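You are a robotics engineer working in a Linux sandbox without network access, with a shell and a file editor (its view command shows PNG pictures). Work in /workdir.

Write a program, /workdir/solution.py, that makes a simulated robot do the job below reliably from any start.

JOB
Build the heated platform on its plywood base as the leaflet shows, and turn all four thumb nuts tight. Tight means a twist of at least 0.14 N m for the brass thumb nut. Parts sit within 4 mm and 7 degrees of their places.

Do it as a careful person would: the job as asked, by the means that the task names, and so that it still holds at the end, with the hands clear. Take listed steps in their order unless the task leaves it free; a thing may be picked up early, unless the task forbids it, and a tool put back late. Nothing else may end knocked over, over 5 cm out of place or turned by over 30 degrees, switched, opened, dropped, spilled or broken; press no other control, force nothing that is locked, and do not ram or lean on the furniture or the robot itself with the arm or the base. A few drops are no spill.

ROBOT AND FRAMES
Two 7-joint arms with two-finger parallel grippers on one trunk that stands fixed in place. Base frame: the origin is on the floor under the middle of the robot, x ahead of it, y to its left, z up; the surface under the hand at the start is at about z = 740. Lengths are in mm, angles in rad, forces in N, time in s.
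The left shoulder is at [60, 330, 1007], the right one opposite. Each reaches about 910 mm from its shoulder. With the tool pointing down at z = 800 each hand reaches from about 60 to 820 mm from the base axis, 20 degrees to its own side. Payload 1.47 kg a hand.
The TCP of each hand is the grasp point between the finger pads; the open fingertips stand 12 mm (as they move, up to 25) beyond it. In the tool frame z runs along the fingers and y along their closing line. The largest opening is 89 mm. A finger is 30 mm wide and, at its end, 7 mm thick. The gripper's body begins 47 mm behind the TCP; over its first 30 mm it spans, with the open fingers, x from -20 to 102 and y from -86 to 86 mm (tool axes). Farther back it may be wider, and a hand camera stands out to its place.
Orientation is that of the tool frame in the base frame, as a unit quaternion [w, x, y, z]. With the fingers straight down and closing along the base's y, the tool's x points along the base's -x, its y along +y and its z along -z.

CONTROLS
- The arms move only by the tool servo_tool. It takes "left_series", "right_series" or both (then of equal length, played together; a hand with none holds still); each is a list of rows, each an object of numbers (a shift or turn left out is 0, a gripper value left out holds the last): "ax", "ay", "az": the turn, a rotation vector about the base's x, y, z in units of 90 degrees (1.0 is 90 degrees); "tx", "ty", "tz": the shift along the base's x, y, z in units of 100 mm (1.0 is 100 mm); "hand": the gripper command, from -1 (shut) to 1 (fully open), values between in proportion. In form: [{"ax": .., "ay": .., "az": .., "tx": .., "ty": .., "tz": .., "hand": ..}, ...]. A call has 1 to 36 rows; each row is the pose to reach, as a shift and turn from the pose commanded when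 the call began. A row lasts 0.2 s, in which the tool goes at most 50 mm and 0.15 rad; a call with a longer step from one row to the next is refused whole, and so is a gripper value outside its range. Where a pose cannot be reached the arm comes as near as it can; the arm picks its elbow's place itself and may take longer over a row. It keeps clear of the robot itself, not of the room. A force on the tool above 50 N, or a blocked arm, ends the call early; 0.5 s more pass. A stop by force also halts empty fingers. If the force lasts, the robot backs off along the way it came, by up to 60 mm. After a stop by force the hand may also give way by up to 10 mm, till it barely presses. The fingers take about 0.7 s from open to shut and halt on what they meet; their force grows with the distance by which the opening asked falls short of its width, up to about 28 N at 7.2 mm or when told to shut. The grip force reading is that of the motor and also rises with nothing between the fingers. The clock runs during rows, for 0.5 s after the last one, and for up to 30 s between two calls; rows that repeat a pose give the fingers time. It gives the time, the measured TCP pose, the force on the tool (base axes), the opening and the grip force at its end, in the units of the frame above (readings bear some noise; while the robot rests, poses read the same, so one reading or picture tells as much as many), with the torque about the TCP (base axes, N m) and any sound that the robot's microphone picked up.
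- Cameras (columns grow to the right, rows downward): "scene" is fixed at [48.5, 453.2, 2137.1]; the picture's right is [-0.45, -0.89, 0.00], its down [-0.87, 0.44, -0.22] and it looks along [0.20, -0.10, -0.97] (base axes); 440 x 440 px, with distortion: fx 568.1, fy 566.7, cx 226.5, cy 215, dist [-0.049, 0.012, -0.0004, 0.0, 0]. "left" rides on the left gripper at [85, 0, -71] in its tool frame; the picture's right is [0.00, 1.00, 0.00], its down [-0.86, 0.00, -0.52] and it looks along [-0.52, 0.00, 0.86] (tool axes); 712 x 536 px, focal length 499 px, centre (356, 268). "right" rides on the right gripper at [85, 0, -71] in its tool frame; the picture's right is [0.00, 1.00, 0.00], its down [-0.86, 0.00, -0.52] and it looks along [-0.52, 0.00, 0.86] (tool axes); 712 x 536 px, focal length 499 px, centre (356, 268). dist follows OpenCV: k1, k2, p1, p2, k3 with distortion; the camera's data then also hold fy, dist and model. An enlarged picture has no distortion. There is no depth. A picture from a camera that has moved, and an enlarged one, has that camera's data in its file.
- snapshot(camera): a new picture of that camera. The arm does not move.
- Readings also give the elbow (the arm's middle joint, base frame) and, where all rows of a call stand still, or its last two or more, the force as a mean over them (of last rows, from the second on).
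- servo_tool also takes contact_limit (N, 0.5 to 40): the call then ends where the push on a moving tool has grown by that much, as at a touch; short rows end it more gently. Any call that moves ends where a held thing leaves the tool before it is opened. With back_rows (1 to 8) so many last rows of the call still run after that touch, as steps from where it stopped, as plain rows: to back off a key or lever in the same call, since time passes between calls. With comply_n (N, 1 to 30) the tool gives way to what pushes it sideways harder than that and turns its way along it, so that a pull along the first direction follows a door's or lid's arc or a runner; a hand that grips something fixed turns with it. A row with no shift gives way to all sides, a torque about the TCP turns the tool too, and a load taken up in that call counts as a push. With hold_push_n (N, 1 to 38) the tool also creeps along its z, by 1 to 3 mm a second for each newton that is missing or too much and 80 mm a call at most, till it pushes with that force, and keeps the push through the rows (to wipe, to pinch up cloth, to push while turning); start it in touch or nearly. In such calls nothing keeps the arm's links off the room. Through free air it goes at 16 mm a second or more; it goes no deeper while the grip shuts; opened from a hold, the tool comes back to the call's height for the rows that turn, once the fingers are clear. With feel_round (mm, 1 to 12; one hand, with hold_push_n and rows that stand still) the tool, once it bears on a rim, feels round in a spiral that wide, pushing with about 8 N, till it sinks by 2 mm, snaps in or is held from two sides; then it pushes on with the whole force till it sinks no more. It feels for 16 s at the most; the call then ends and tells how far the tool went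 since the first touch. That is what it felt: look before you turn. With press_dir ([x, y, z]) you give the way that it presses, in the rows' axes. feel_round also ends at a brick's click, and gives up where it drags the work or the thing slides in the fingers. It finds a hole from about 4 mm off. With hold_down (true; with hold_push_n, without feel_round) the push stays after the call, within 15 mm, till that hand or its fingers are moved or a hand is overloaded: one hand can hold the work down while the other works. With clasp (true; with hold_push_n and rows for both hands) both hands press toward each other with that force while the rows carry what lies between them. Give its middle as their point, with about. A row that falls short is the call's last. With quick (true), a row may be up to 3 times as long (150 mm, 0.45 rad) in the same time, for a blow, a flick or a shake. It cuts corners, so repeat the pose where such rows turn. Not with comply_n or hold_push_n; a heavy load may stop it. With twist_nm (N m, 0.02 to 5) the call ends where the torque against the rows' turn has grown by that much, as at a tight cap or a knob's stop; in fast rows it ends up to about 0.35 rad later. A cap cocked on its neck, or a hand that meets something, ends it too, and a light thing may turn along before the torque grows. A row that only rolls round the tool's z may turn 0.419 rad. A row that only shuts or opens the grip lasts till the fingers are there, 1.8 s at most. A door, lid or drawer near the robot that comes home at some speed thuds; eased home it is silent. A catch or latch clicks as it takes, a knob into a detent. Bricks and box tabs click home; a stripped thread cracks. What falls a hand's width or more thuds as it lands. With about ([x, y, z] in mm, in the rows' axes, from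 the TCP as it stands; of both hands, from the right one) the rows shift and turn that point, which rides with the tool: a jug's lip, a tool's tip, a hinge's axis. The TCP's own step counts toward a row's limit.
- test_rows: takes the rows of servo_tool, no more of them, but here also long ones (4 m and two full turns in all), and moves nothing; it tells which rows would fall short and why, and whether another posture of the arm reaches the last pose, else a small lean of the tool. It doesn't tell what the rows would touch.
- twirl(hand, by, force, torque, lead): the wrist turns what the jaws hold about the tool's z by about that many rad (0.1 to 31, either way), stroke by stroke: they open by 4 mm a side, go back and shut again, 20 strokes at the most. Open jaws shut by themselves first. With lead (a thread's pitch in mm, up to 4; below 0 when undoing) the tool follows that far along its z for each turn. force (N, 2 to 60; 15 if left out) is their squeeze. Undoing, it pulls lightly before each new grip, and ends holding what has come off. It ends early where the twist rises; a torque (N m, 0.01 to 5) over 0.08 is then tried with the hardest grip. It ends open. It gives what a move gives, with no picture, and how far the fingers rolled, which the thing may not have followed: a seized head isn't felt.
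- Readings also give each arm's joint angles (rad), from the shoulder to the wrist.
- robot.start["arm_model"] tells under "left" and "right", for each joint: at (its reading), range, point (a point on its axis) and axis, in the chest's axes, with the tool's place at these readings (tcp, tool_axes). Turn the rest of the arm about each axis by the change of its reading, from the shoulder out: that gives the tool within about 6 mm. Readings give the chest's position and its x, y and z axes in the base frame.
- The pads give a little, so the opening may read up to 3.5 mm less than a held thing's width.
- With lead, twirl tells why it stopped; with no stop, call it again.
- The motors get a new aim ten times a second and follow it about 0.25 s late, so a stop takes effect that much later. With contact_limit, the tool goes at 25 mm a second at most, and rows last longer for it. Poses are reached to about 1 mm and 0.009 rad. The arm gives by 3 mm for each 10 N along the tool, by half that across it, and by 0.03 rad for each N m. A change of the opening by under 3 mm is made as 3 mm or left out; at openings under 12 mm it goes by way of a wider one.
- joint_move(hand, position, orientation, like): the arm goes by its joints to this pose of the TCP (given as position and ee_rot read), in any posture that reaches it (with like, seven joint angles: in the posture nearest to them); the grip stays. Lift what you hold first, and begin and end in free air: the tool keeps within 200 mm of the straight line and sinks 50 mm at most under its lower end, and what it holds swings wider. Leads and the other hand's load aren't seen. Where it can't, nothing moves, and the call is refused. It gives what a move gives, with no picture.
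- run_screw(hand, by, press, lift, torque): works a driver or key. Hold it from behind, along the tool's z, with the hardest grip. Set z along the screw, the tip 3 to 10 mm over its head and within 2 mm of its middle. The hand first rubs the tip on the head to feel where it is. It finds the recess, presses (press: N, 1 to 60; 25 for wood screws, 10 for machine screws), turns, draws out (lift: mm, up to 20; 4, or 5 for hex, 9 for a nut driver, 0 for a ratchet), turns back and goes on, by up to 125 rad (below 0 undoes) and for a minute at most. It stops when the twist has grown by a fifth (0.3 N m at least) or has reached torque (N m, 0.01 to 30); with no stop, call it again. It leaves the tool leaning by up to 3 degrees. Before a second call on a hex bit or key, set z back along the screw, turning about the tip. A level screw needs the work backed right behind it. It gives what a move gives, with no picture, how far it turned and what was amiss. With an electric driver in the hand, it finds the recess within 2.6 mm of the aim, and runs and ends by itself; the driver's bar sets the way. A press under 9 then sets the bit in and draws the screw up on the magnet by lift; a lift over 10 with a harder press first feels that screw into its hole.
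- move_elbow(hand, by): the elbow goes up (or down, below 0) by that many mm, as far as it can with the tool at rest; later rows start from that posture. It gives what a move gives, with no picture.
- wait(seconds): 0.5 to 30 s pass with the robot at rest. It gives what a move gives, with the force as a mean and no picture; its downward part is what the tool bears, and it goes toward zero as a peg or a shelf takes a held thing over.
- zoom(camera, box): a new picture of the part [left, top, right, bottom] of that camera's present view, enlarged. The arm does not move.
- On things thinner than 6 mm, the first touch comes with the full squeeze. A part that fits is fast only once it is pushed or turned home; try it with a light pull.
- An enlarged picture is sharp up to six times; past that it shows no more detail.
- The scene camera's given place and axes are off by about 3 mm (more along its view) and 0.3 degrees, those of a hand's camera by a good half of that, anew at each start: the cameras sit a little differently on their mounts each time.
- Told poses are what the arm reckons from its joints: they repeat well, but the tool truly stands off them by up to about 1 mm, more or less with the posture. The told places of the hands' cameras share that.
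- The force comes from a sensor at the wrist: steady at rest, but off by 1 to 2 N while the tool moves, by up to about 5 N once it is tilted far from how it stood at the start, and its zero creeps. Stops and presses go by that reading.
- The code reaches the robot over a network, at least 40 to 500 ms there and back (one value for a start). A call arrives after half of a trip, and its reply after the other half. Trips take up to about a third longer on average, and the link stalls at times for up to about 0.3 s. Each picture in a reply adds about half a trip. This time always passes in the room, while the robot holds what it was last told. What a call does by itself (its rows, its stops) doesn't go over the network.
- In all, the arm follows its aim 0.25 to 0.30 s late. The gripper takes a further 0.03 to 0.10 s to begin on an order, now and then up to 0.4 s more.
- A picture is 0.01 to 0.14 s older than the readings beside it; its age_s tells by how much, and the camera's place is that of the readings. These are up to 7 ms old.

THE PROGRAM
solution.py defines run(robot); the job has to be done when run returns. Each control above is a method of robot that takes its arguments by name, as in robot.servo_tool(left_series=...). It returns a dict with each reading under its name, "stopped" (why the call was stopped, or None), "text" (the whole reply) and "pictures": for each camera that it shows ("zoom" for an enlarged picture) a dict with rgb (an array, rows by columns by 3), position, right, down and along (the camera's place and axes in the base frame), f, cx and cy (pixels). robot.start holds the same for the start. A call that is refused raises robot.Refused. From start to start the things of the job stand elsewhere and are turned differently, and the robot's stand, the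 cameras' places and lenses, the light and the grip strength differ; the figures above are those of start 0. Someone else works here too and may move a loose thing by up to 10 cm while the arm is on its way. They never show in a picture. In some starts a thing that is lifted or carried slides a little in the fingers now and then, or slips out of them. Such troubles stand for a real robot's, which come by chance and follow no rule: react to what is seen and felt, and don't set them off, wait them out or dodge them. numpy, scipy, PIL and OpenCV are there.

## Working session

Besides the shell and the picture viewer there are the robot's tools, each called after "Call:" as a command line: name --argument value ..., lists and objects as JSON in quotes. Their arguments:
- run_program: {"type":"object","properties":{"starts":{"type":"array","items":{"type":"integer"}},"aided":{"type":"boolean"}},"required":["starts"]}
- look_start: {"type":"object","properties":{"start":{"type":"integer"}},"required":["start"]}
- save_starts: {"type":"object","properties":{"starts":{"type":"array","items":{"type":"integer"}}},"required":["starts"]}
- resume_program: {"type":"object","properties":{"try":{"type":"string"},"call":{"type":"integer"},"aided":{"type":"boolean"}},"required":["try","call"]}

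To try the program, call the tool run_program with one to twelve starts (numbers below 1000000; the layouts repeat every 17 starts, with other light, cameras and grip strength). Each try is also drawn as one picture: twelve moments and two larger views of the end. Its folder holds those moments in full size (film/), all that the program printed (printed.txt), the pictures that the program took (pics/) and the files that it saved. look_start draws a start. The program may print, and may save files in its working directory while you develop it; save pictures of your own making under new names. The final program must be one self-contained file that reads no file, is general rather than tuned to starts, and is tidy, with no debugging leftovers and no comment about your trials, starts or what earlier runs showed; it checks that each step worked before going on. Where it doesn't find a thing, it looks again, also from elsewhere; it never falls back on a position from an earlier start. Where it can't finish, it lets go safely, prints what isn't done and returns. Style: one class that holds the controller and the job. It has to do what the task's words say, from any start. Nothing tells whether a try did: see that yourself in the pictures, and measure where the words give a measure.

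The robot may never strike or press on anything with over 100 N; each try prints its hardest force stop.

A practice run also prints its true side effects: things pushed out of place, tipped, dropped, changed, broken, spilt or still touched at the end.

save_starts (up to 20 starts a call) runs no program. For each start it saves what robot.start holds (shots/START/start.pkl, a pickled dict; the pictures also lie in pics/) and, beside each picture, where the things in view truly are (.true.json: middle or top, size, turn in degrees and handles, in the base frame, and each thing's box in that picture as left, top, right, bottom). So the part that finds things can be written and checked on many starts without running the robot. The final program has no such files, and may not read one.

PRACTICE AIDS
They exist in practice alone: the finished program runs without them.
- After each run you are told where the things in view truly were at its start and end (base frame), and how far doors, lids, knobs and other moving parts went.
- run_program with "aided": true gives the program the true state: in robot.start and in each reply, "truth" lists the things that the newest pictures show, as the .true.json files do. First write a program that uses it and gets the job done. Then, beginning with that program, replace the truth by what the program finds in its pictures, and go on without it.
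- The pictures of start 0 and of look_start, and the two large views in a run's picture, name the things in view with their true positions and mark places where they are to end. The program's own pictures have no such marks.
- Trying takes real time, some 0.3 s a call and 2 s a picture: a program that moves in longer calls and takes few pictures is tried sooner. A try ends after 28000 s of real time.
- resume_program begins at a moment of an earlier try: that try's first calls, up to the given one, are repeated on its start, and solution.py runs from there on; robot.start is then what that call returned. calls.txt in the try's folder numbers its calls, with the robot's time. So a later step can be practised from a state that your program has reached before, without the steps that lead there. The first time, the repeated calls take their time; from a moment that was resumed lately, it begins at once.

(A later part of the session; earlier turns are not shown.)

```bash
cd /workdir; sed -n 900,1330p solution.py
```

```text
    weight = len(edges_in(view, kind.shape, where, others)[0]) * (share - 0.4)
    return weight if right_colour(view, kind, where, others) else 0.3 * weight


def best_double(view, kind, found, others):
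    """Of a fitted pose and those that look much like it, the one that explains the most."""
    where, rivals = found[0], []
    for double in kind.doubles:
        rise = np.diff([apply(p, kind.points)[:, 2].min() for p in (where @ double, where)]) * (abs(where[2, 2]) > 0.99)
        rivals.append(settle([view], kind, kind.shape, shifted(where @ double, rise * Z), 3, others))
    return max([found, *rivals], key=lambda f: weight_of(view, kind, f, others))


def laid(kind, where, eye, height_at):
    """The pose, along the same sight line, in which a part that lies about so would rest on what is under it."""
    for _ in range(3):
        points, middle = apply(where, kind.points[::3]), apply(where, kind.middle)
        levers = np.c_[np.ones(len(points)), (points - middle)[:, :2]]
        bounds = [(None, None), (-0.3, 0.3), (-0.3, 0.3)]
        rise, slope_x, slope_y = linprog(X, -levers, points[:, 2] - height_at(points), bounds=bounds).x
        where = shifted(turned_about(where, middle, (slope_y, -slope_x, 0)), (eye - middle) * rise / (eye - middle)[2])
    return where


def grounded(kind, where, eye, height_at):
    """The nearest pose along the same sight line in which a part neither floats nor sinks into what is under it."""
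    for _ in range(2):
        points, sight = apply(where, kind.points), eye - apply(where, kind.middle)
        least = np.percentile(height_at(points, -1) - points[:, 2], 98)
        most = (height_at(points, 1) - points[:, 2]).max()
        where = shifted(where, sight / sight[2] * np.clip(0, least, most + 0.5))
    return where


def settle_leaning(view, kind, guess, others, height_at):
    """Refines the pose of a part that may lean on something, beginning with the ways in which it could rest there.

    The share that it gives is less than a fit's, as more is free, and less again for a pose in which it would not stay.
    """
    def refined(where):
        where, _ = fit([view], kind.shape, where, LEANING, 2.5 * step, others)
        return fit([view], kind.shape, grounded(kind, where, view.eye, height_at), PROPPED, 1.5 * step, others)
    levers = np.array([norm(np.delete(kind.points - kind.middle, k, 1), 1).max() for k in range(3)])
    free = 1 if kind.axis is None else 1 - kind.axis
    turns = np.unique(lattice(*np.outer(np.minimum(0.3, 6 / levers) * free, (-1, 0, 1))), axis=0)
    step = max(1.0, kind.radius / 45)
    best, most = refined(guess), 0
    starts = [guess] + [laid(kind, shifted(guess, by), view.eye, height_at) for by in shifts_within(4 * step, 4 * step)]
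    guesses = [p for start in starts for p in turns_within(start, 4 / kind.radius, 2 / kind.radius, kind.middle)]
    for reach in (7, 4, 4, 4):
        sight = view.eye - apply(best[0], kind.middle)
        shifts = np.vstack([shifts_within(reach * step, step) + sight * part for part in (-0.025, 0, 0.025)])
        fits = [refined(where) for _, where in search(view, kind.shape, guesses, shifts, step, others)[:5]]
        best = best_double(view, kind, max([best, *fits], key=lambda f: weight_of(view, kind, f, others)), others)
        before, most = most, weight_of(view, kind, best, others)
        if most < 1.04 * before:
            break
        guesses = [turned_about(best[0], apply(best[0], kind.middle), best[0][:3, :3] @ turn) for turn in turns]
    where, share = best
    falls = apply(laid(kind, where, view.eye, height_at), kind.points) - apply(where, kind.points)
    return where, share - (0.05 if np.abs(falls[:, 2]).max() < 6 or kind.axis is not None else 0.12)


def share_shown(view, shape, where, others):
    return shows(view, apply(where, edges_in_sight(shape, apply(inv(where), view.eye))[0]), others).mean()


def core_of(kind, where):
    """Points a little inside the part."""
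    return apply(where, kind.middle + 0.85 * (kind.points[::5] - kind.middle))


def right_colour(view, kind, where, others):
    def share_of(tint, points):
        tinted = tint(colours_at(view, points[shows(view, points, others)]))
        return tinted.mean() if len(tinted) else np.nan
    if kind.pale is not None and not share_of(lambda c: reddish(c) | bluish(c), apply(where, kind.pale)) < 0.4:
        return False
    red = share_of(reddish, core_of(kind, where))
    return red > 0.3 if kind.red else red < 0.8


def likeness(reading, kind, where, share):
    """The share of edges borne out, reduced where the part is hidden or its edges are explained otherwise.

    It is none for a part that is off its patch or of the wrong colour.
    """
    view, core = reading.view, core_of(kind, where)
    shown = share_shown(view, reading.shape, where, reading.others)
    if shown < 0.4 or not right_colour(view, kind, where, reading.others):
        return 0.0
    if view.explained is not None:
        columns, rows = edges_in(view, kind.shape, where, reading.others)[1].astype(int).T
        share *= min(1, 2 * (1 - view.explained[rows, columns].mean()))
    columns, rows = project(view, core[shows(view, core, reading.others)]).astype(int).T
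    return share * shown ** 0.3 * (reading.room[rows, columns].mean() > 0.75)


def readings_of(view, patch, kind, ways, level_at, others):
    """Rough ways to read a patch as a part of this kind: the likeliest ones, and the best for each way to lie."""
    step, scale = max(2.0, kind.radius / 24), scale_on_mat(view)
    red = np.sum(reddish(view.rgb[patch > 0]))
    extent = max(cv2.minAreaRect(cv2.findNonZero(patch))[1]) / scale
    if extent < 0.8 * min(kind.radius, 60) or (red if kind.red else patch.sum() - red) < 30 * scale ** 2:
        return []
    pitch, room = max(int(step * scale), 1), grown(patch, 3 * scale)
    cells = np.argwhere(room[::pitch, ::pitch])[:, ::-1] * pitch
    found, levels = [], np.unique(level_at(on_plane(view, cells, MAT_TOP + 5)))
    for level, (way, (shape, rest)) in itertools.product(levels, enumerate(ways)):
        places = on_plane(view, cells, level + apply(rest, kind.middle)[2]) * [1, 1, 0]
        places = places[np.any([level_at(places + by) == level for by in shifts_within(0.3 * kind.radius, 99)], 0)]
        if len(places):
            guess = shifted(rest, places.mean(0) + level * Z)
            alike = any(gap(ABOUT_FACE @ rest, rest @ twin)[1] < 0.1 for twin in kind.twins)
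            reach = 0 if stands_on_axis(kind, guess) else PI / 2 if alike else PI
            guesses = turns_within(guess, reach, 1.6 * step / kind.radius, kind.middle)
            found += [Record(score=score, view=view, room=room, shape=shape, pose=where, way=way, others=others,
                             reach=(1.7 if kind.big else 1.3) * step)
                      for score, where in search(view, shape, guesses, places - places.mean(0), step)[:2]]
    return leading(found, 6)


def leading(readings, count):
    """So many of the best readings, and the best one of each other way to lie."""
    ranked = sorted(readings, key=lambda r: -r.score)
    return [r for k, r in enumerate(ranked) if k < count or all(r.way != other.way for other in ranked[:k])]


# ---------------------------------------------------------------------------------------------------- planning grasps
# A hold is a frame on a part, with z along the fingers and y along their closing line. The TCP lies in its x-z plane,
# at a sideways offset and a depth. A crowd is the points of all that a hand must keep clear of, each with a margin.

def spun(kind, where):
    """The pose, and for a round part also its turns about its axis, beginning with one whose x axis lies level."""
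    if kind.axis is None:
        return [where]
    level = np.arctan2(-where[2, 0], where[2, :3] @ np.cross(kind.axis, X))
    return [where @ spin(kind.axis, level + k * PI / 12) for k in range(24)]


def equals(kind, where):
    """All the poses in which a part is as good as in this one."""
    return [other for twin in kind.twins for other in spun(kind, where @ twin)]


def quarter_turns(kind, where):
    """How many quarter turns a part lies from upright."""
    return round(np.arccos(np.clip(max(p[2, 2] for p in equals(kind, where)), -1, 1)) / (PI / 2))


def aligned(kind, where, seat):
    """Of the poses that are as good as the seat, the one that is turned least from where."""
    options = [seat @ twin for twin in kind.twins]
    if kind.axis is not None:
        options = [pose(p[:3, 3], turned(where, swing(where[:3, :3] @ kind.axis, p[:3, :3] @ kind.axis))[:3, :3])
                   for p in options]
    return min(options, key=lambda p: gap(where, p)[1])


def holds_on(kind):
    holds = []
    for place, side, k in itertools.product(kind.grips, SIDES, range(24)):
        if kind.axis is not None and (k if place.axis @ kind.axis else side < 0):
            continue
        across, along = side * place.axis, X if place.axis @ Z else -Z
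        frame = pose(place.points.mean(0), np.c_[np.cross(across, along), across, along]) @ spin(Y, k * PI / 12)
        points = apply(inv(frame), place.points[::1 + len(place.points) // 400 * 2])
        count = int((np.abs(points[:, 0]).max() + 10) / 3)
        holds.append(Record(frame=frame, width=place.width, points=points, offsets=3.0 * np.arange(-count, count + 1),
                            middle=apply(inv(frame), kind.middle)))
    return holds


def hand_room(points, margins, width, opening, offsets):
    """For each sideways offset, how deep the hand may go, closing from opening to width, before it meets a point."""
    x, y, z = points[:, 0], np.abs(points[:, 1]), points[:, 2]
    tip, out = max(tip_at(width), tip_at(opening)), opening / 2
    blocks = [(-16.05, 16.05, width / 2, out + 6.84, tip, 4.2), (-7.8, 7.8, width / 2, out + 14.1, tip - 10, 2.4),
              (-11, 11, width / 2, out + 29, tip - 35, 0)]
    blocks += [(c[0] - h[0] - 4, c[0] + h[0] + 4, 0, h[1] + 4, c[2] + h[2] + 4, 4)
               for c, h in zip(*(values[..., 0].T for values in cells_of(WRIST)[:2]))]
    room = np.full(len(offsets), 99.0)
    for low, high, inner, outer, front, corner in blocks:
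        beside = np.maximum(np.maximum(inner - y, y - outer), 0)
        near = (beside <= margins) & (z < front + 10) & (x > low + offsets[0] - 5) & (x < high + offsets[-1] + 5)
        if near.any():
            radius, aside = corner + np.sqrt(margins[near] ** 2 - beside[near] ** 2), x[near] - offsets[:, None]
            bulge = radius ** 2 - np.maximum(np.maximum(low + corner - aside, aside - high + corner), 0) ** 2
            room = np.minimum(room, np.where(bulge < 0, 99, z[near] - front + corner - np.sqrt(np.abs(bulge))).min(1))
    return room


def own_room(kind, hold, opening):
    """How deep the part itself lets the hand go, and no deeper than is of use."""
    points = apply(inv(hold.frame), kind.points)
    points[np.abs(points[:, 1]) < hold.width / 2 + 0.6, 1] = 0
    useful = min(hold.points[:, 2].min() + 16, hold.points[:, 2].max() + 6) - pad_end(hold.width)
    return np.minimum(useful, hand_room(points, np.full(len(points), 1.0), hold.width, opening, hold.offsets))


def hold_costs(hold, depths):
    """For each sideways offset, how poorly the pads hold the part at that depth."""
    x, z = hold.points[:, 0] - hold.offsets[:, None], hold.points[:, 2]
    bite = np.clip(np.minimum(PAD_HALF - np.abs(x), depths[:, None] + pad_end(hold.width) - z), 0, 5) + 1e-9
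    weights = bite / bite.sum(1, keepdims=True)
    mid_x, mid_z = np.sum(weights * x, 1), np.sum(weights * z, 1)
    spread = np.sqrt(np.sum(weights * ((x - mid_x[:, None]) ** 2 + (z - mid_z[:, None]) ** 2), 1)) + 1e-9
    lever = np.abs(hold.middle[0] - hold.offsets - mid_x)
    costs = 5 / bite.max(1) + 4 / np.minimum(spread, 5) + np.abs(mid_x) / 8 + lever / 15
    return np.where((bite.max(1) < 2.5) | (spread < 1), np.inf, costs)


def stances(hold, places, most_tilt, deepest, opening):
    """The ways to have a hand on the hold, with the part in one of the places."""
    found = []
    for place in places:
        frame = place.pose @ hold.frame
        tilt = np.arccos(np.clip(-frame[2, 2], -1, 1))
        if tilt <= most_tilt:
            points = apply(inv(frame), place.crowd.points)
            depths = np.minimum(deepest, hand_room(points, place.crowd.margins, hold.width, opening, hold.offsets))
            found.append(Record(place=place, frame=frame, depths=depths, costs=hold_costs(hold, depths), joints={},
                                cost=place.cost + 3 * tilt ** 2))
    return [stance for stance in found if np.isfinite(stance.costs).any()]


def best_grasp(kind, picks, goals, most_tilt, play, arms, effort):
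    """The best way for one of the arms to take the part from one of the picks to one of the goals, or None.

    play is how much wider than the part the hand opens at each end, and effort rates an arm's two postures.
    """
    options = []
    for hold in holds_on(kind):
        if all(any(-(p.pose[2, :3] @ hold.frame[:3, 2]) >= np.cos(most) for p in places)
               for places, most in ((picks, STEEPEST), (goals, most_tilt))):
            openings = [float(np.clip(hold.width + more, 13, FULL_OPENING)) for more in play]
            deepest = own_room(kind, hold, max(openings))
            ends = stances(hold, goals, most_tilt, deepest, openings[1])
            for start, end in itertools.product(ends and stances(hold, picks, STEEPEST, deepest, openings[0]), ends):
                costs = np.maximum(start.costs, end.costs)
                options.append((costs.min() + start.cost + end.cost, costs.argmin(), hold, start, end, openings))
    best = Record(cost=np.inf, arm=None)
    for cost, k, hold, start, end, openings in sorted(options, key=lambda o: o[0]):
        if cost >= best.cost:
            break
        tcp = pose((hold.offsets[k], 0, min(start.depths[k], end.depths[k])))
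        for arm in arms:
            postures = []
            for stance in (start, end):
                if (arm.side, k) not in stance.joints and all(p is not None for p in postures):
                    stance.joints[arm.side, k] = working_posture(arm.chain, stance.frame @ tcp)
                postures.append(stance.joints.get((arm.side, k)))
            if all(p is not None for p in postures) and cost + effort(arm, *postures) < best.cost:
                best = Record(cost=cost + effort(arm, *postures), arm=arm, pose=start.place.pose, goal=end.place.pose,
                              tool=hold.frame @ tcp, width=hold.width, openings=openings, joints=postures[0], then=None)
    return best if best.arm else None


# ---------------------------------------------------------------------------------------------------------- the job

STATIONS = (-280, 350, 135, -80)   # places along the mat from which it is surveyed
HANDOVER = (430, 0, 900)           # where a part goes from one hand to the other
PUSH = 30.0                        # how far a part is pushed that cannot be grasped where it lies
ATTEMPTS = 20                      # at each seat
FELL_SHORT = "the arm fell short"


class PlatformBuilder:
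    """The controller and the job. A step that fails raises RuntimeError, and is then tried afresh."""

    def __init__(self, robot):
        self.robot = robot
        self.readings = dict(robot.start)
        chest = pose(self.readings["chest position"], np.array(self.readings["chest axes"]).T)
        self.arms = []
        for side, outward in (("left", 1), ("right", -1)):
            chain = chain_of(robot.start["arm_model"][side], chest)
            rest = pose((chain.points[0][0] + 200, chain.points[0][1] + 250 * outward, 1000), Z * (PI + outward)) @ DOWN
            self.arms.append(Record(side=side, chain=chain, rest=rest, camera=CAMERA, gains=1, held=None, failed=[]))
            self.take_aim(self.arms[-1])
        self.mat = self.base = self.leaflet = None
        self.things, self.stands, self.ghosts = [], [], []
        self.last_seen, self.hunt_due = {}, True
        self.dice = np.random.default_rng(0)
        self.troubles = (RuntimeError, ValueError, IndexError, cv2.error, robot.Refused)

    # ------------------------------------------------------------------------------------------------------ readings

    def call(self, control, **arguments):
        reply = getattr(self.robot, control)(**arguments)
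        self.readings.update(reply)
        return reply

    def reading(self, arm, name):
        return np.array(self.readings[f"{arm.side}_{name}"], float)

    def tool(self, arm):
        turn = Rotation.from_quat(np.roll(self.reading(arm, "ee_rot"), -1)).as_matrix()
        return pose(self.reading(arm, "position"), turn)

    def opening(self, arm):
        return float(self.reading(arm, "opening"))

    def look(self, arm, points=None):
        """A view from the hand's camera, enlarged to the points if any are given."""
        if points is None:
            reply = self.call("snapshot", camera=arm.side)
        else:
            whole = seen_from(view_of(self.robot.start["pictures"][arm.side]), self.tool(arm) @ arm.camera)
            pixels = np.clip(project(whole, points), 0, whole.size)
            half = np.clip(np.max(np.ptp(pixels, axis=0) / whole.size), 1 / 6, 1) * whole.size / 2
            middle = np.clip((pixels.min(0) + pixels.max(0)) / 2, half, whole.size - half)
            corners = np.r_[middle - half, middle + half].round()
            reply = self.call("zoom", camera=arm.side, box=[int(v) for v in corners])
        view, opening = view_of(next(iter(reply["pictures"].values()))), round(self.opening(arm) * 2) / 2
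        view.tool = pose(self.reading(arm, "position"), view.camera[:3, :3] @ CAMERA[:3, :3].T)
        view.screens = [(fingers(opening), view.tool, 0.4), (knuckles(opening), view.tool, 0)]
        return seen_from(view, view.tool @ arm.camera, arm.gains)

    # -------------------------------------------------------------------------------------------------------- motion

    def take_aim(self, arm):
        """After a move that ended by itself, the commanded pose is known only from where the tool stands."""
        arm.aim, arm.doubt = self.tool(arm), 1.0

    def trim_aim(self, arm):
        """Each landing in free air tells a little more about the commanded pose."""
        tool, arm.doubt = self.tool(arm), arm.doubt / (1 + arm.doubt) + 0.02
        arm.aim = turned(shifted(arm.aim, arm.doubt * (tool - arm.aim)[:3, 3]), arm.doubt * turn_between(arm.aim, tool))

    def play(self, arm, poses, width=None, **options):
        """Runs the poses as rows. Gives why the arm stopped early, or None."""
        stopped, start = None, arm.aim
        while poses and not stopped:
            count = next((k for k, p in enumerate(poses[:36]) if gap(arm.aim, p)[1] > 2.9), 36)
            rows = []
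            for p in poses[:count]:
                steps = np.r_[(p[:3, 3] - arm.aim[:3, 3]) / 100, turn_between(arm.aim, p) / (PI / 2)]
                rows.append(dict(zip(("tx", "ty", "tz", "ax", "ay", "az"), map(float, steps))))
                if width is not None:
                    rows[-1]["hand"] = float(np.clip(2 * width / FULL_OPENING - 1, -1, 1))
            stopped = self.call("servo_tool", **{f"{arm.side}_series": rows}, **options)["stopped"]
            arm.aim, poses = poses[:count][-1], poses[count:]
            stopped = stopped or (None if self.arrived(arm, arm.aim) else FELL_SHORT)
        if stopped:
            self.take_aim(arm)
        self.check_load(arm, start)
        return stopped

    def check_load(self, arm, start):
        """A part that is gone from the fingers has fallen some way back toward the start, as the arm stops late."""
        if arm.held and self.opening(arm) < 2:
            back = (start - arm.aim)[:3, 3]
            self.forget(arm.held, arm.aim[:3, 3] + unit(back) * min(norm(back), 90))
            arm.held = None
            raise RuntimeError("it slipped out of the fingers")

    def move(self, arm, *targets, step=45.0, **options):
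        """Goes straight from target to target. Gives why the arm stopped early, or None."""
        poses = [arm.aim]
        for target in targets:
            poses += path(poses[-1], target, step)
        return self.play(arm, poses[1:], **options)

    def grip(self, arm, width):
        self.play(arm, [arm.aim], width)

    def bulk(self, arm):
        """Points round the hand and its load, in the tool's frame."""
        load = [apply(arm.hold, extent_of(arm.held.kind.shape))] if arm.held else []
        return np.vstack([extent_of(fingers(20)), skin(WRIST, 30), *load])

    def raised(self, arm, tool):
        return shifted(tool, Z * max(0, CRUISE - apply(tool, self.bulk(arm))[:, 2].min()))

    def route(self, arm, start, end, roll):
        """Poses across the mat. Near the leaflet, the hand turns over the mat's middle."""
        poses = path(start, end, roll=roll)
        if any(distance(LEAFLET, apply(inv(self.leaflet) @ p, self.bulk(arm))).min() < 25 for p in poses[:-1]):
            middle = apply(self.mat, apply(inv(self.mat), (start + end)[:3, 3] / 2) * [0, 1, 1])
            before, after = pose(middle, start[:3, :3]), pose(middle, end[:3, :3])
            poses = path(start, before) + path(before, after, roll=roll) + path(after, end)
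        return [self.raised(arm, p) for p in poses]

    def travel(self, arm, target, width=None):
        """Goes up, across and down to the target."""
        for other in self.arms:
            if other is not arm and not other.held and target is not arm.rest:
                self.park(other)
        joints = posture(arm.chain, target)
        roll = None if joints is None else roll_by_joints(arm.chain, self.reading(arm, "joint angles"), joints)
        start, end = self.raised(arm, arm.aim), self.raised(arm, target)
        stopped = self.play(arm, path(arm.aim, start) + self.route(arm, start, end, roll) + path(end, target), width)
        if stopped == FELL_SHORT and gap(arm.aim, end)[0] < 30 and gap(arm.aim, end)[1] < 0.3:
            stopped = self.move(arm, target)
        if joints is not None and (stopped == FELL_SHORT or not stopped and self.cramped(arm)):
            self.unwind(arm, shifted(end, 70 * Z), joints)
            stopped = self.move(arm, target)
        if stopped:
            raise RuntimeError(f"the {arm.side} hand did not get there")
        self.trim_aim(arm)

    def cramped(self, arm):
        return np.abs(self.reading(arm, "joint angles") - arm.chain.limits)[:, ::2].min() < 0.05

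    def unwind(self, arm, target, joints):
        """Goes up, and then by the joints, where a straight way has led into a joint's limit."""
        self.move(arm, shifted(self.raised(arm, arm.aim), 70 * Z))
        self.call("joint_move", hand=arm.side, position=target[:3, 3].tolist(), like=joints.tolist(),
                  orientation=np.roll(Rotation.from_matrix(target[:3, :3]).as_quat(), 1).tolist())
        self.take_aim(arm)

    def arrived(self, arm, target):
        shift, turn = gap(self.tool(arm), target)
        return shift < 6 and turn < 0.06

    def park(self, arm):
        if not self.arrived(arm, arm.rest):
            self.travel(arm, arm.rest)

    def look_down(self, arms, place, headings, centred=False):
        """Takes a camera, with the fingers wide open, to a place in the mat's frame. Gives the arm, or None.

        If centred, it stands back so far that the spot under that place lies in the clear part of its picture.
        """
        options = []
        for arm, heading, tilt in itertools.product(arms, headings, (0.35, 0.15)):
            tool = pose(turn=self.mat[:3, :3]) @ spin(Z, heading) @ spin(Y, tilt) @ DOWN
            sight = apply(pose(turn=(tool @ CAMERA)[:3, :3]), (0, -0.14, 1))
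            eye = apply(self.mat, place) + centred * place[2] * (sight / sight[2] - Z)
            tool = shifted(tool, eye - (tool @ CAMERA)[:3, 3])
```

Call:
run_program --starts '[205,206,209,211]'

```text
start 205: the program ran to its end; ended at 1238 s after 413 calls; force stops 0; side effects: none; picture: runs/024_start205/film.png
truly, at the start (base frame, mm): platform wall middle [631.0, 502.0, 767.0], turned -90.0 degrees; clamp bar middle [466.0, 376.0, 755.0], turned 177.0 degrees; idler roller middle [508.0, 405.0, 769.0], turned -90.0 degrees; platform wall middle [631.0, -22.0, 767.0], turned -90.0 degrees; clamp bar middle [385.0, 164.0, 755.0], turned -90.0 degrees; geared roller middle [514.0, 75.0, 769.0], turned -90.0 degrees; nylon spacer middle [450.0, 568.0, 761.0], turned -146.0 degrees; bearing block middle [558.0, 447.0, 761.0], turned -62.0 degrees; nylon spacer middle [404.0, 517.0, 761.0], turned -57.0 degrees; bearing block middle [449.0, 478.0, 761.0], turned 32.0 degrees; nylon spacer middle [389.0, 585.0, 761.0], turned -90.0 degrees; bearing block middle [491.0, 641.0, 746.0], turned 180.0 degrees; nylon spacer middle [486.0, 436.0, 761.0], turned 173.0 degrees; bearing block middle [434.0, 656.0, 750.0], turned -81.0 degrees; platform heater middle [539.0, 550.0, 768.0], turned -90.0 degrees; roller motor middle [579.0, 2.0, 765.0], turned -17.0 degrees
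truly, at the end (base frame, mm): platform wall middle [585.0, 252.0, 767.0], turned -90.0 degrees; clamp bar middle [569.0, 253.0, 788.0], turned 89.0 degrees; idler roller middle [523.0, 325.0, 779.0], turned -90.0 degrees; platform wall middle [461.0, 253.0, 767.0], turned -90.0 degrees; clamp bar middle [477.0, 253.0, 788.0], turned -90.0 degrees; geared roller middle [529.0, 180.0, 779.0], turned -90.0 degrees; nylon spacer middle [477.0, 299.0, 771.0], turned -149.0 degrees; bearing block middle [585.0, 325.0, 776.0], turned -90.0 degrees; nylon spacer middle [569.0, 207.0, 771.0], turned -56.0 degrees; bearing block middle [585.0, 180.0, 776.0], turned -90.0 degrees; nylon spacer middle [477.0, 207.0, 771.0], turned -126.0 degrees; bearing block middle [461.0, 325.0, 776.0], turned 90.0 degrees; nylon spacer middle [569.0, 299.0, 771.0], turned 169.0 degrees; bearing block middle [460.0, 181.0, 776.0], turned 90.0 degrees; platform heater middle [523.0, 253.0, 790.0], turned -91.0 degrees; roller motor middle [568.0, 152.0, 775.0], turned -90.0 degrees
thumb nut: it slipped out of the fingers
The platform is built.

start 206: the program ran to its end; ended at 1327 s after 418 calls; force stops 0; side effects: none; picture: runs/024_start206/film.png
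truly, at the start (base frame, mm): platform wall middle [531.0, 452.0, 767.0], turned -90.0 degrees; clamp bar middle [273.0, 243.0, 755.0], turned -123.0 degrees; idler roller middle [408.0, 355.0, 769.0], turned -90.0 degrees; platform wall middle [531.0, -72.0, 767.0], turned -90.0 degrees; clamp bar middle [285.0, 114.0, 755.0], turned -90.0 degrees; geared roller middle [413.0, 25.0, 769.0], turned -90.0 degrees; nylon spacer middle [338.0, 563.0, 761.0], turned 170.0 degrees; bearing block middle [579.0, 363.0, 746.0], turned -54.0 degrees; nylon spacer middle [348.0, 477.0, 761.0], turned 77.0 degrees; bearing block middle [397.0, 573.0, 761.0], turned -33.0 degrees; nylon spacer middle [384.0, 397.0, 761.0], turned -87.0 degrees; bearing block middle [431.0, 407.0, 761.0], turned 147.0 degrees; nylon spacer middle [306.0, 464.0, 761.0], turned 88.0 degrees; bearing block middle [329.0, 410.0, 761.0], turned 87.0 degrees; platform heater middle [439.0, 500.0, 768.0], turned -90.0 degrees; roller motor middle [428.0, -101.0, 765.0], turned 17.0 degrees
truly, at the end (base frame, mm): platform wall middle [484.0, 204.0, 767.0], turned -90.0 degrees; clamp bar middle [376.0, 204.0, 788.0], turned -90.0 degrees; idler roller middle [423.0, 276.0, 779.0], turned -90.0 degrees; platform wall middle [360.0, 204.0, 767.0], turned -90.0 degrees; clamp bar middle [468.0, 204.0, 788.0], turned -90.0 degrees; geared roller middle [427.0, 132.0, 779.0], turned -90.0 degrees; nylon spacer middle [376.0, 158.0, 771.0], turned 162.0 degrees; bearing block middle [360.0, 132.0, 776.0], turned 90.0 degrees; nylon spacer middle [469.0, 158.0, 771.0], turned 71.0 degrees; bearing block middle [360.0, 276.0, 776.0], turned -90.0 degrees; nylon spacer middle [468.0, 250.0, 771.0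], turned -84.0 degrees; bearing block middle [485.0, 276.0, 776.0], turned 90.0 degrees; nylon spacer middle [377.0, 250.0, 771.0], turned 47.0 degrees; bearing block middle [484.0, 132.0, 776.0], turned 90.0 degrees; platform heater middle [422.0, 204.0, 790.0], turned -90.0 degrees; roller motor middle [468.0, 103.0, 775.0], turned -90.0 degrees
clamp bar: the fingers met something on the way in
The platform is built.

start 209: the program ran to its end; ended at 1234 s after 393 calls; force stops 0; side effects: none; picture: runs/024_start209/film.png
truly, at the start (base frame, mm): platform wall middle [681.0, 552.0, 767.0], turned -90.0 degrees; clamp bar middle [463.0, 306.0, 755.0], turned -105.0 degrees; idler roller middle [558.0, 455.0, 769.0], turned -90.0 degrees; platform wall middle [681.0, 28.0, 767.0], turned -90.0 degrees; clamp bar middle [420.0, 179.0, 755.0], turned 31.0 degrees; geared roller middle [563.0, 125.0, 769.0], turned -90.0 degrees; nylon spacer middle [478.0, 576.0, 761.0], turned 85.0 degrees; bearing block middle [612.0, 495.0, 761.0], turned 151.0 degrees; nylon spacer middle [487.0, 664.0, 761.0], turned 92.0 degrees; bearing block middle [551.0, 676.0, 761.0], turned 87.0 degrees; nylon spacer middle [454.0, 622.0, 761.0], turned 2.0 degrees; bearing block middle [446.0, 570.0, 761.0], turned 98.0 degrees; nylon spacer middle [474.0, 488.0, 761.0], turned 31.0 degrees; bearing block middle [533.0, 501.0, 761.0], turned 112.0 degrees; platform heater middle [589.0, 600.0, 768.0], turned -90.0 degrees; roller motor middle [625.0, 4.0, 765.0], turned 135.0 degrees
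truly, at the end (base frame, mm): platform wall middle [634.0, 303.0, 767.0], turned -90.0 degrees; clamp bar middle [618.0, 302.0, 788.0], turned -90.0 degrees; idler roller middle [573.0, 375.0, 779.0], turned -90.0 degrees; platform wall middle [510.0, 303.0, 767.0], turned -90.0 degrees; clamp bar middle [527.0, 303.0, 788.0], turned 90.0 degrees; geared roller middle [578.0, 231.0, 779.0], turned -90.0 degrees; nylon spacer middle [618.0, 257.0, 771.0], turned 16.0 degrees; bearing block middle [635.0, 375.0, 776.0], turned 90.0 degrees; bearing block middle [510.0, 231.0, 776.0], turned 90.0 degrees; nylon spacer middle [527.0, 349.0, 771.0], turned -48.0 degrees; bearing block middle [510.0, 376.0, 776.0], turned 89.0 degrees; nylon spacer middle [619.0, 349.0, 771.0], turned 32.0 degrees; bearing block middle [634.0, 231.0, 776.0], turned 90.0 degrees; platform heater middle [572.0, 303.0, 790.0], turned -90.0 degrees; roller motor middle [617.0, 202.0, 775.0], turned -90.0 degrees; brass thumb nut middle [618.0, 349.0, 800.0], turned 38.0 degrees
The platform is built.

start 211: the program ran to its end; ended at 1373 s after 434 calls; force stops 0; side effects: none; picture: runs/024_start211/film.png
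truly, at the start (base frame, mm): platform wall middle [631.0, 652.0, 767.0], turned -90.0 degrees; clamp bar middle [385.0, 452.0, 755.0], turned -90.0 degrees; idler roller middle [508.0, 555.0, 769.0], turned -90.0 degrees; platform wall middle [631.0, 128.0, 767.0], turned -90.0 degrees; clamp bar middle [422.0, 335.0, 755.0], turned 85.0 degrees; geared roller middle [513.0, 225.0, 769.0], turned -90.0 degrees; nylon spacer middle [461.0, 775.0, 761.0], turned 170.0 degrees; bearing block middle [679.0, 610.0, 750.0], turned 18.0 degrees; nylon spacer middle [389.0, 587.0, 761.0], turned 23.0 degrees; bearing block middle [494.0, 586.0, 761.0], turned -30.0 degrees; nylon spacer middle [425.0, 772.0, 761.0], turned -24.0 degrees; bearing block middle [539.0, 585.0, 761.0], turned -94.0 degrees; nylon spacer middle [426.0, 668.0, 761.0], turned 141.0 degrees; bearing block middle [535.0, 620.0, 761.0], turned -138.0 degrees; platform heater middle [539.0, 700.0, 768.0], turned -90.0 degrees; roller motor middle [575.0, 80.0, 765.0], turned 93.0 degrees
truly, at the end (base frame, mm): platform wall middle [584.0, 403.0, 767.0], turned -90.0 degrees; clamp bar middle [476.0, 403.0, 788.0], turned -90.0 degrees; idler roller middle [522.0, 476.0, 779.0], turned -90.0 degrees; platform wall middle [460.0, 403.0, 767.0], turned -90.0 degrees; clamp bar middle [568.0, 404.0, 788.0], turned 90.0 degrees; geared roller middle [527.0, 331.0, 779.0], turned -90.0 degrees; nylon spacer middle [477.0, 449.0, 771.0], turned 148.0 degrees; bearing block middle [460.0, 332.0, 776.0], turned 90.0 degrees; nylon spacer middle [569.0, 449.0, 771.0], turned 15.0 degrees; bearing block middle [584.0, 331.0, 776.0], turned 89.0 degrees; bearing block middle [585.0, 475.0, 776.0],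 turned -90.0 degrees; nylon spacer middle [568.0, 357.0, 771.0], turned 96.0 degrees; bearing block middle [460.0, 476.0, 776.0], turned -90.0 degrees; platform heater middle [523.0, 403.0, 790.0], turned -90.0 degrees; roller motor middle [567.0, 302.0, 775.0], turned -90.0 degrees; brass thumb nut middle [568.0, 449.0, 800.0], turned 63.0 degrees
The platform is built.
```

View /workdir/runs/024_start205/film.png

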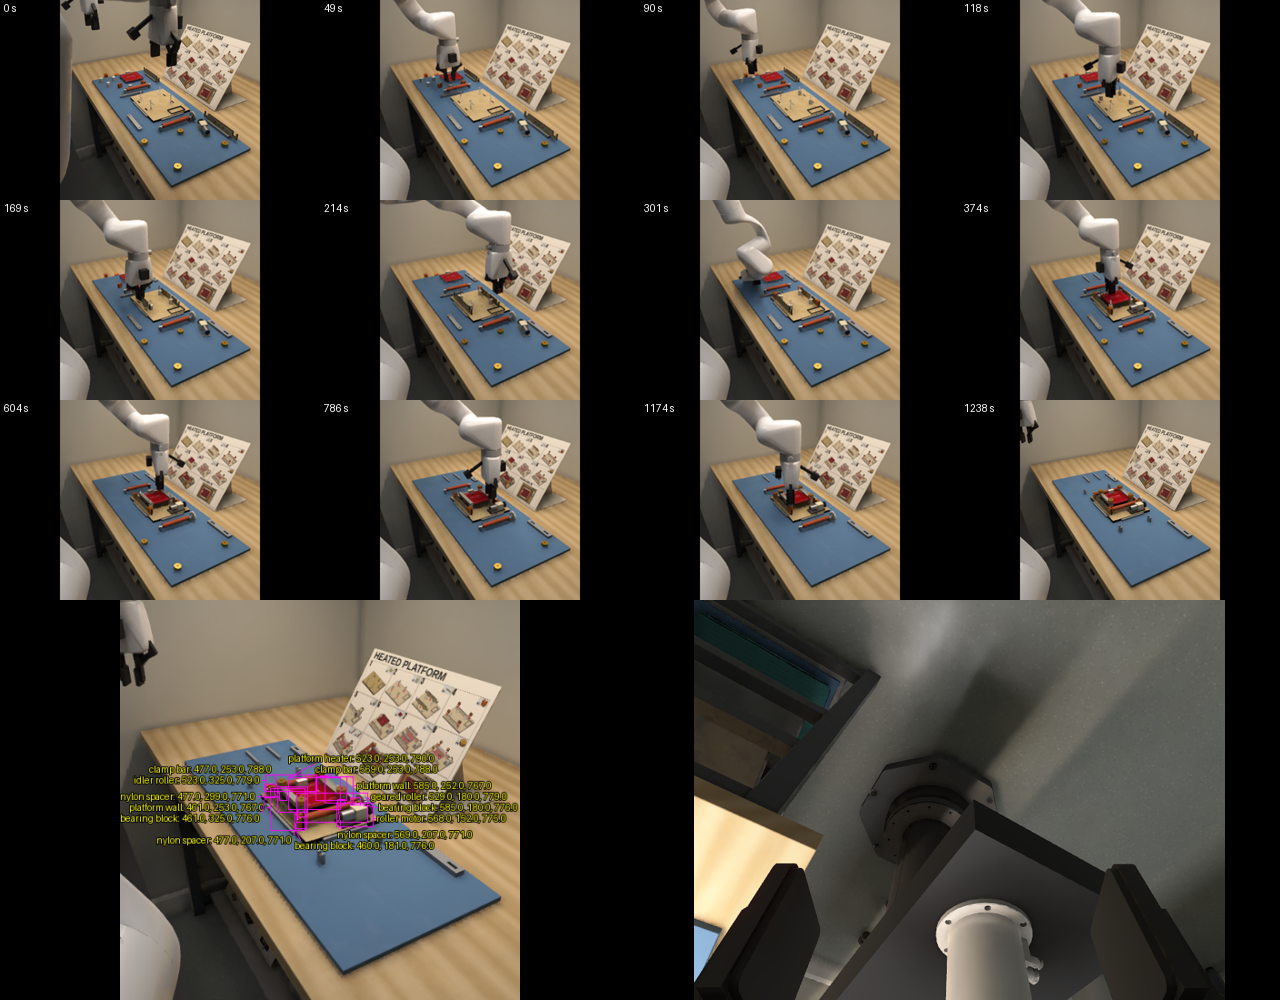

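```bash
cd /workdir; cp solution.py tmp/solution_024.py; rm -rf tmp/src_024; cp -r src tmp/src_024; ls runs/024_start205; for s in 205 206 209 211; do echo == $s; grep -c . runs/024_start$s/calls.txt; grep -i twirl runs/024_start$s/calls.txt | cut -c1-220; done
```

```text
calls.txt
film
film.png
pics
printed.txt
solution.py
== 205
413
287 499.8 s twirl
289 550.5 s twirl
291 604.4 s twirl
314 686.2 s twirl
316 736.8 s twirl
318 786.0 s twirl
341 867.0 s twirl
343 925.3 s twirl
345 972.7 s twirl
376 1069.4 s twirl
378 1119.5 s twirl
380 1173.9 s twirl
== 206
418
299 573.6 s twirl
301 630.5 s twirl
303 678.9 s twirl
326 763.7 s twirl
328 821.5 s twirl
330 869.8 s twirl
353 955.0 s twirl
355 1003.7 s twirl
357 1060.3 s twirl
380 1146.9 s twirl
382 1203.8 s twirl
384 1252.4 s twirl
== 209
393
259 450.6 s twirl
261 501.1 s twirl
263 555.6 s twirl
286 635.8 s twirl
288 685.5 s twirl
290 741.5 s twirl
313 830.7 s twirl
315 880.8 s twirl
317 928.3 s twirl
356 1067.7 s twirl
358 1118.6 s twirl
360 1166.2 s twirl
== 211
434
298 568.5 s twirl
300 619.8 s twirl
302 675.2 s twirl
325 760.1 s twirl
327 811.0 s twirl
329 865.7 s twirl
352 951.5 s twirl
354 1002.1 s twirl
356 1058.6 s twirl
397 1202.1 s twirl
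399 1253.1 s twirl
401 1307.8 s twirl
```

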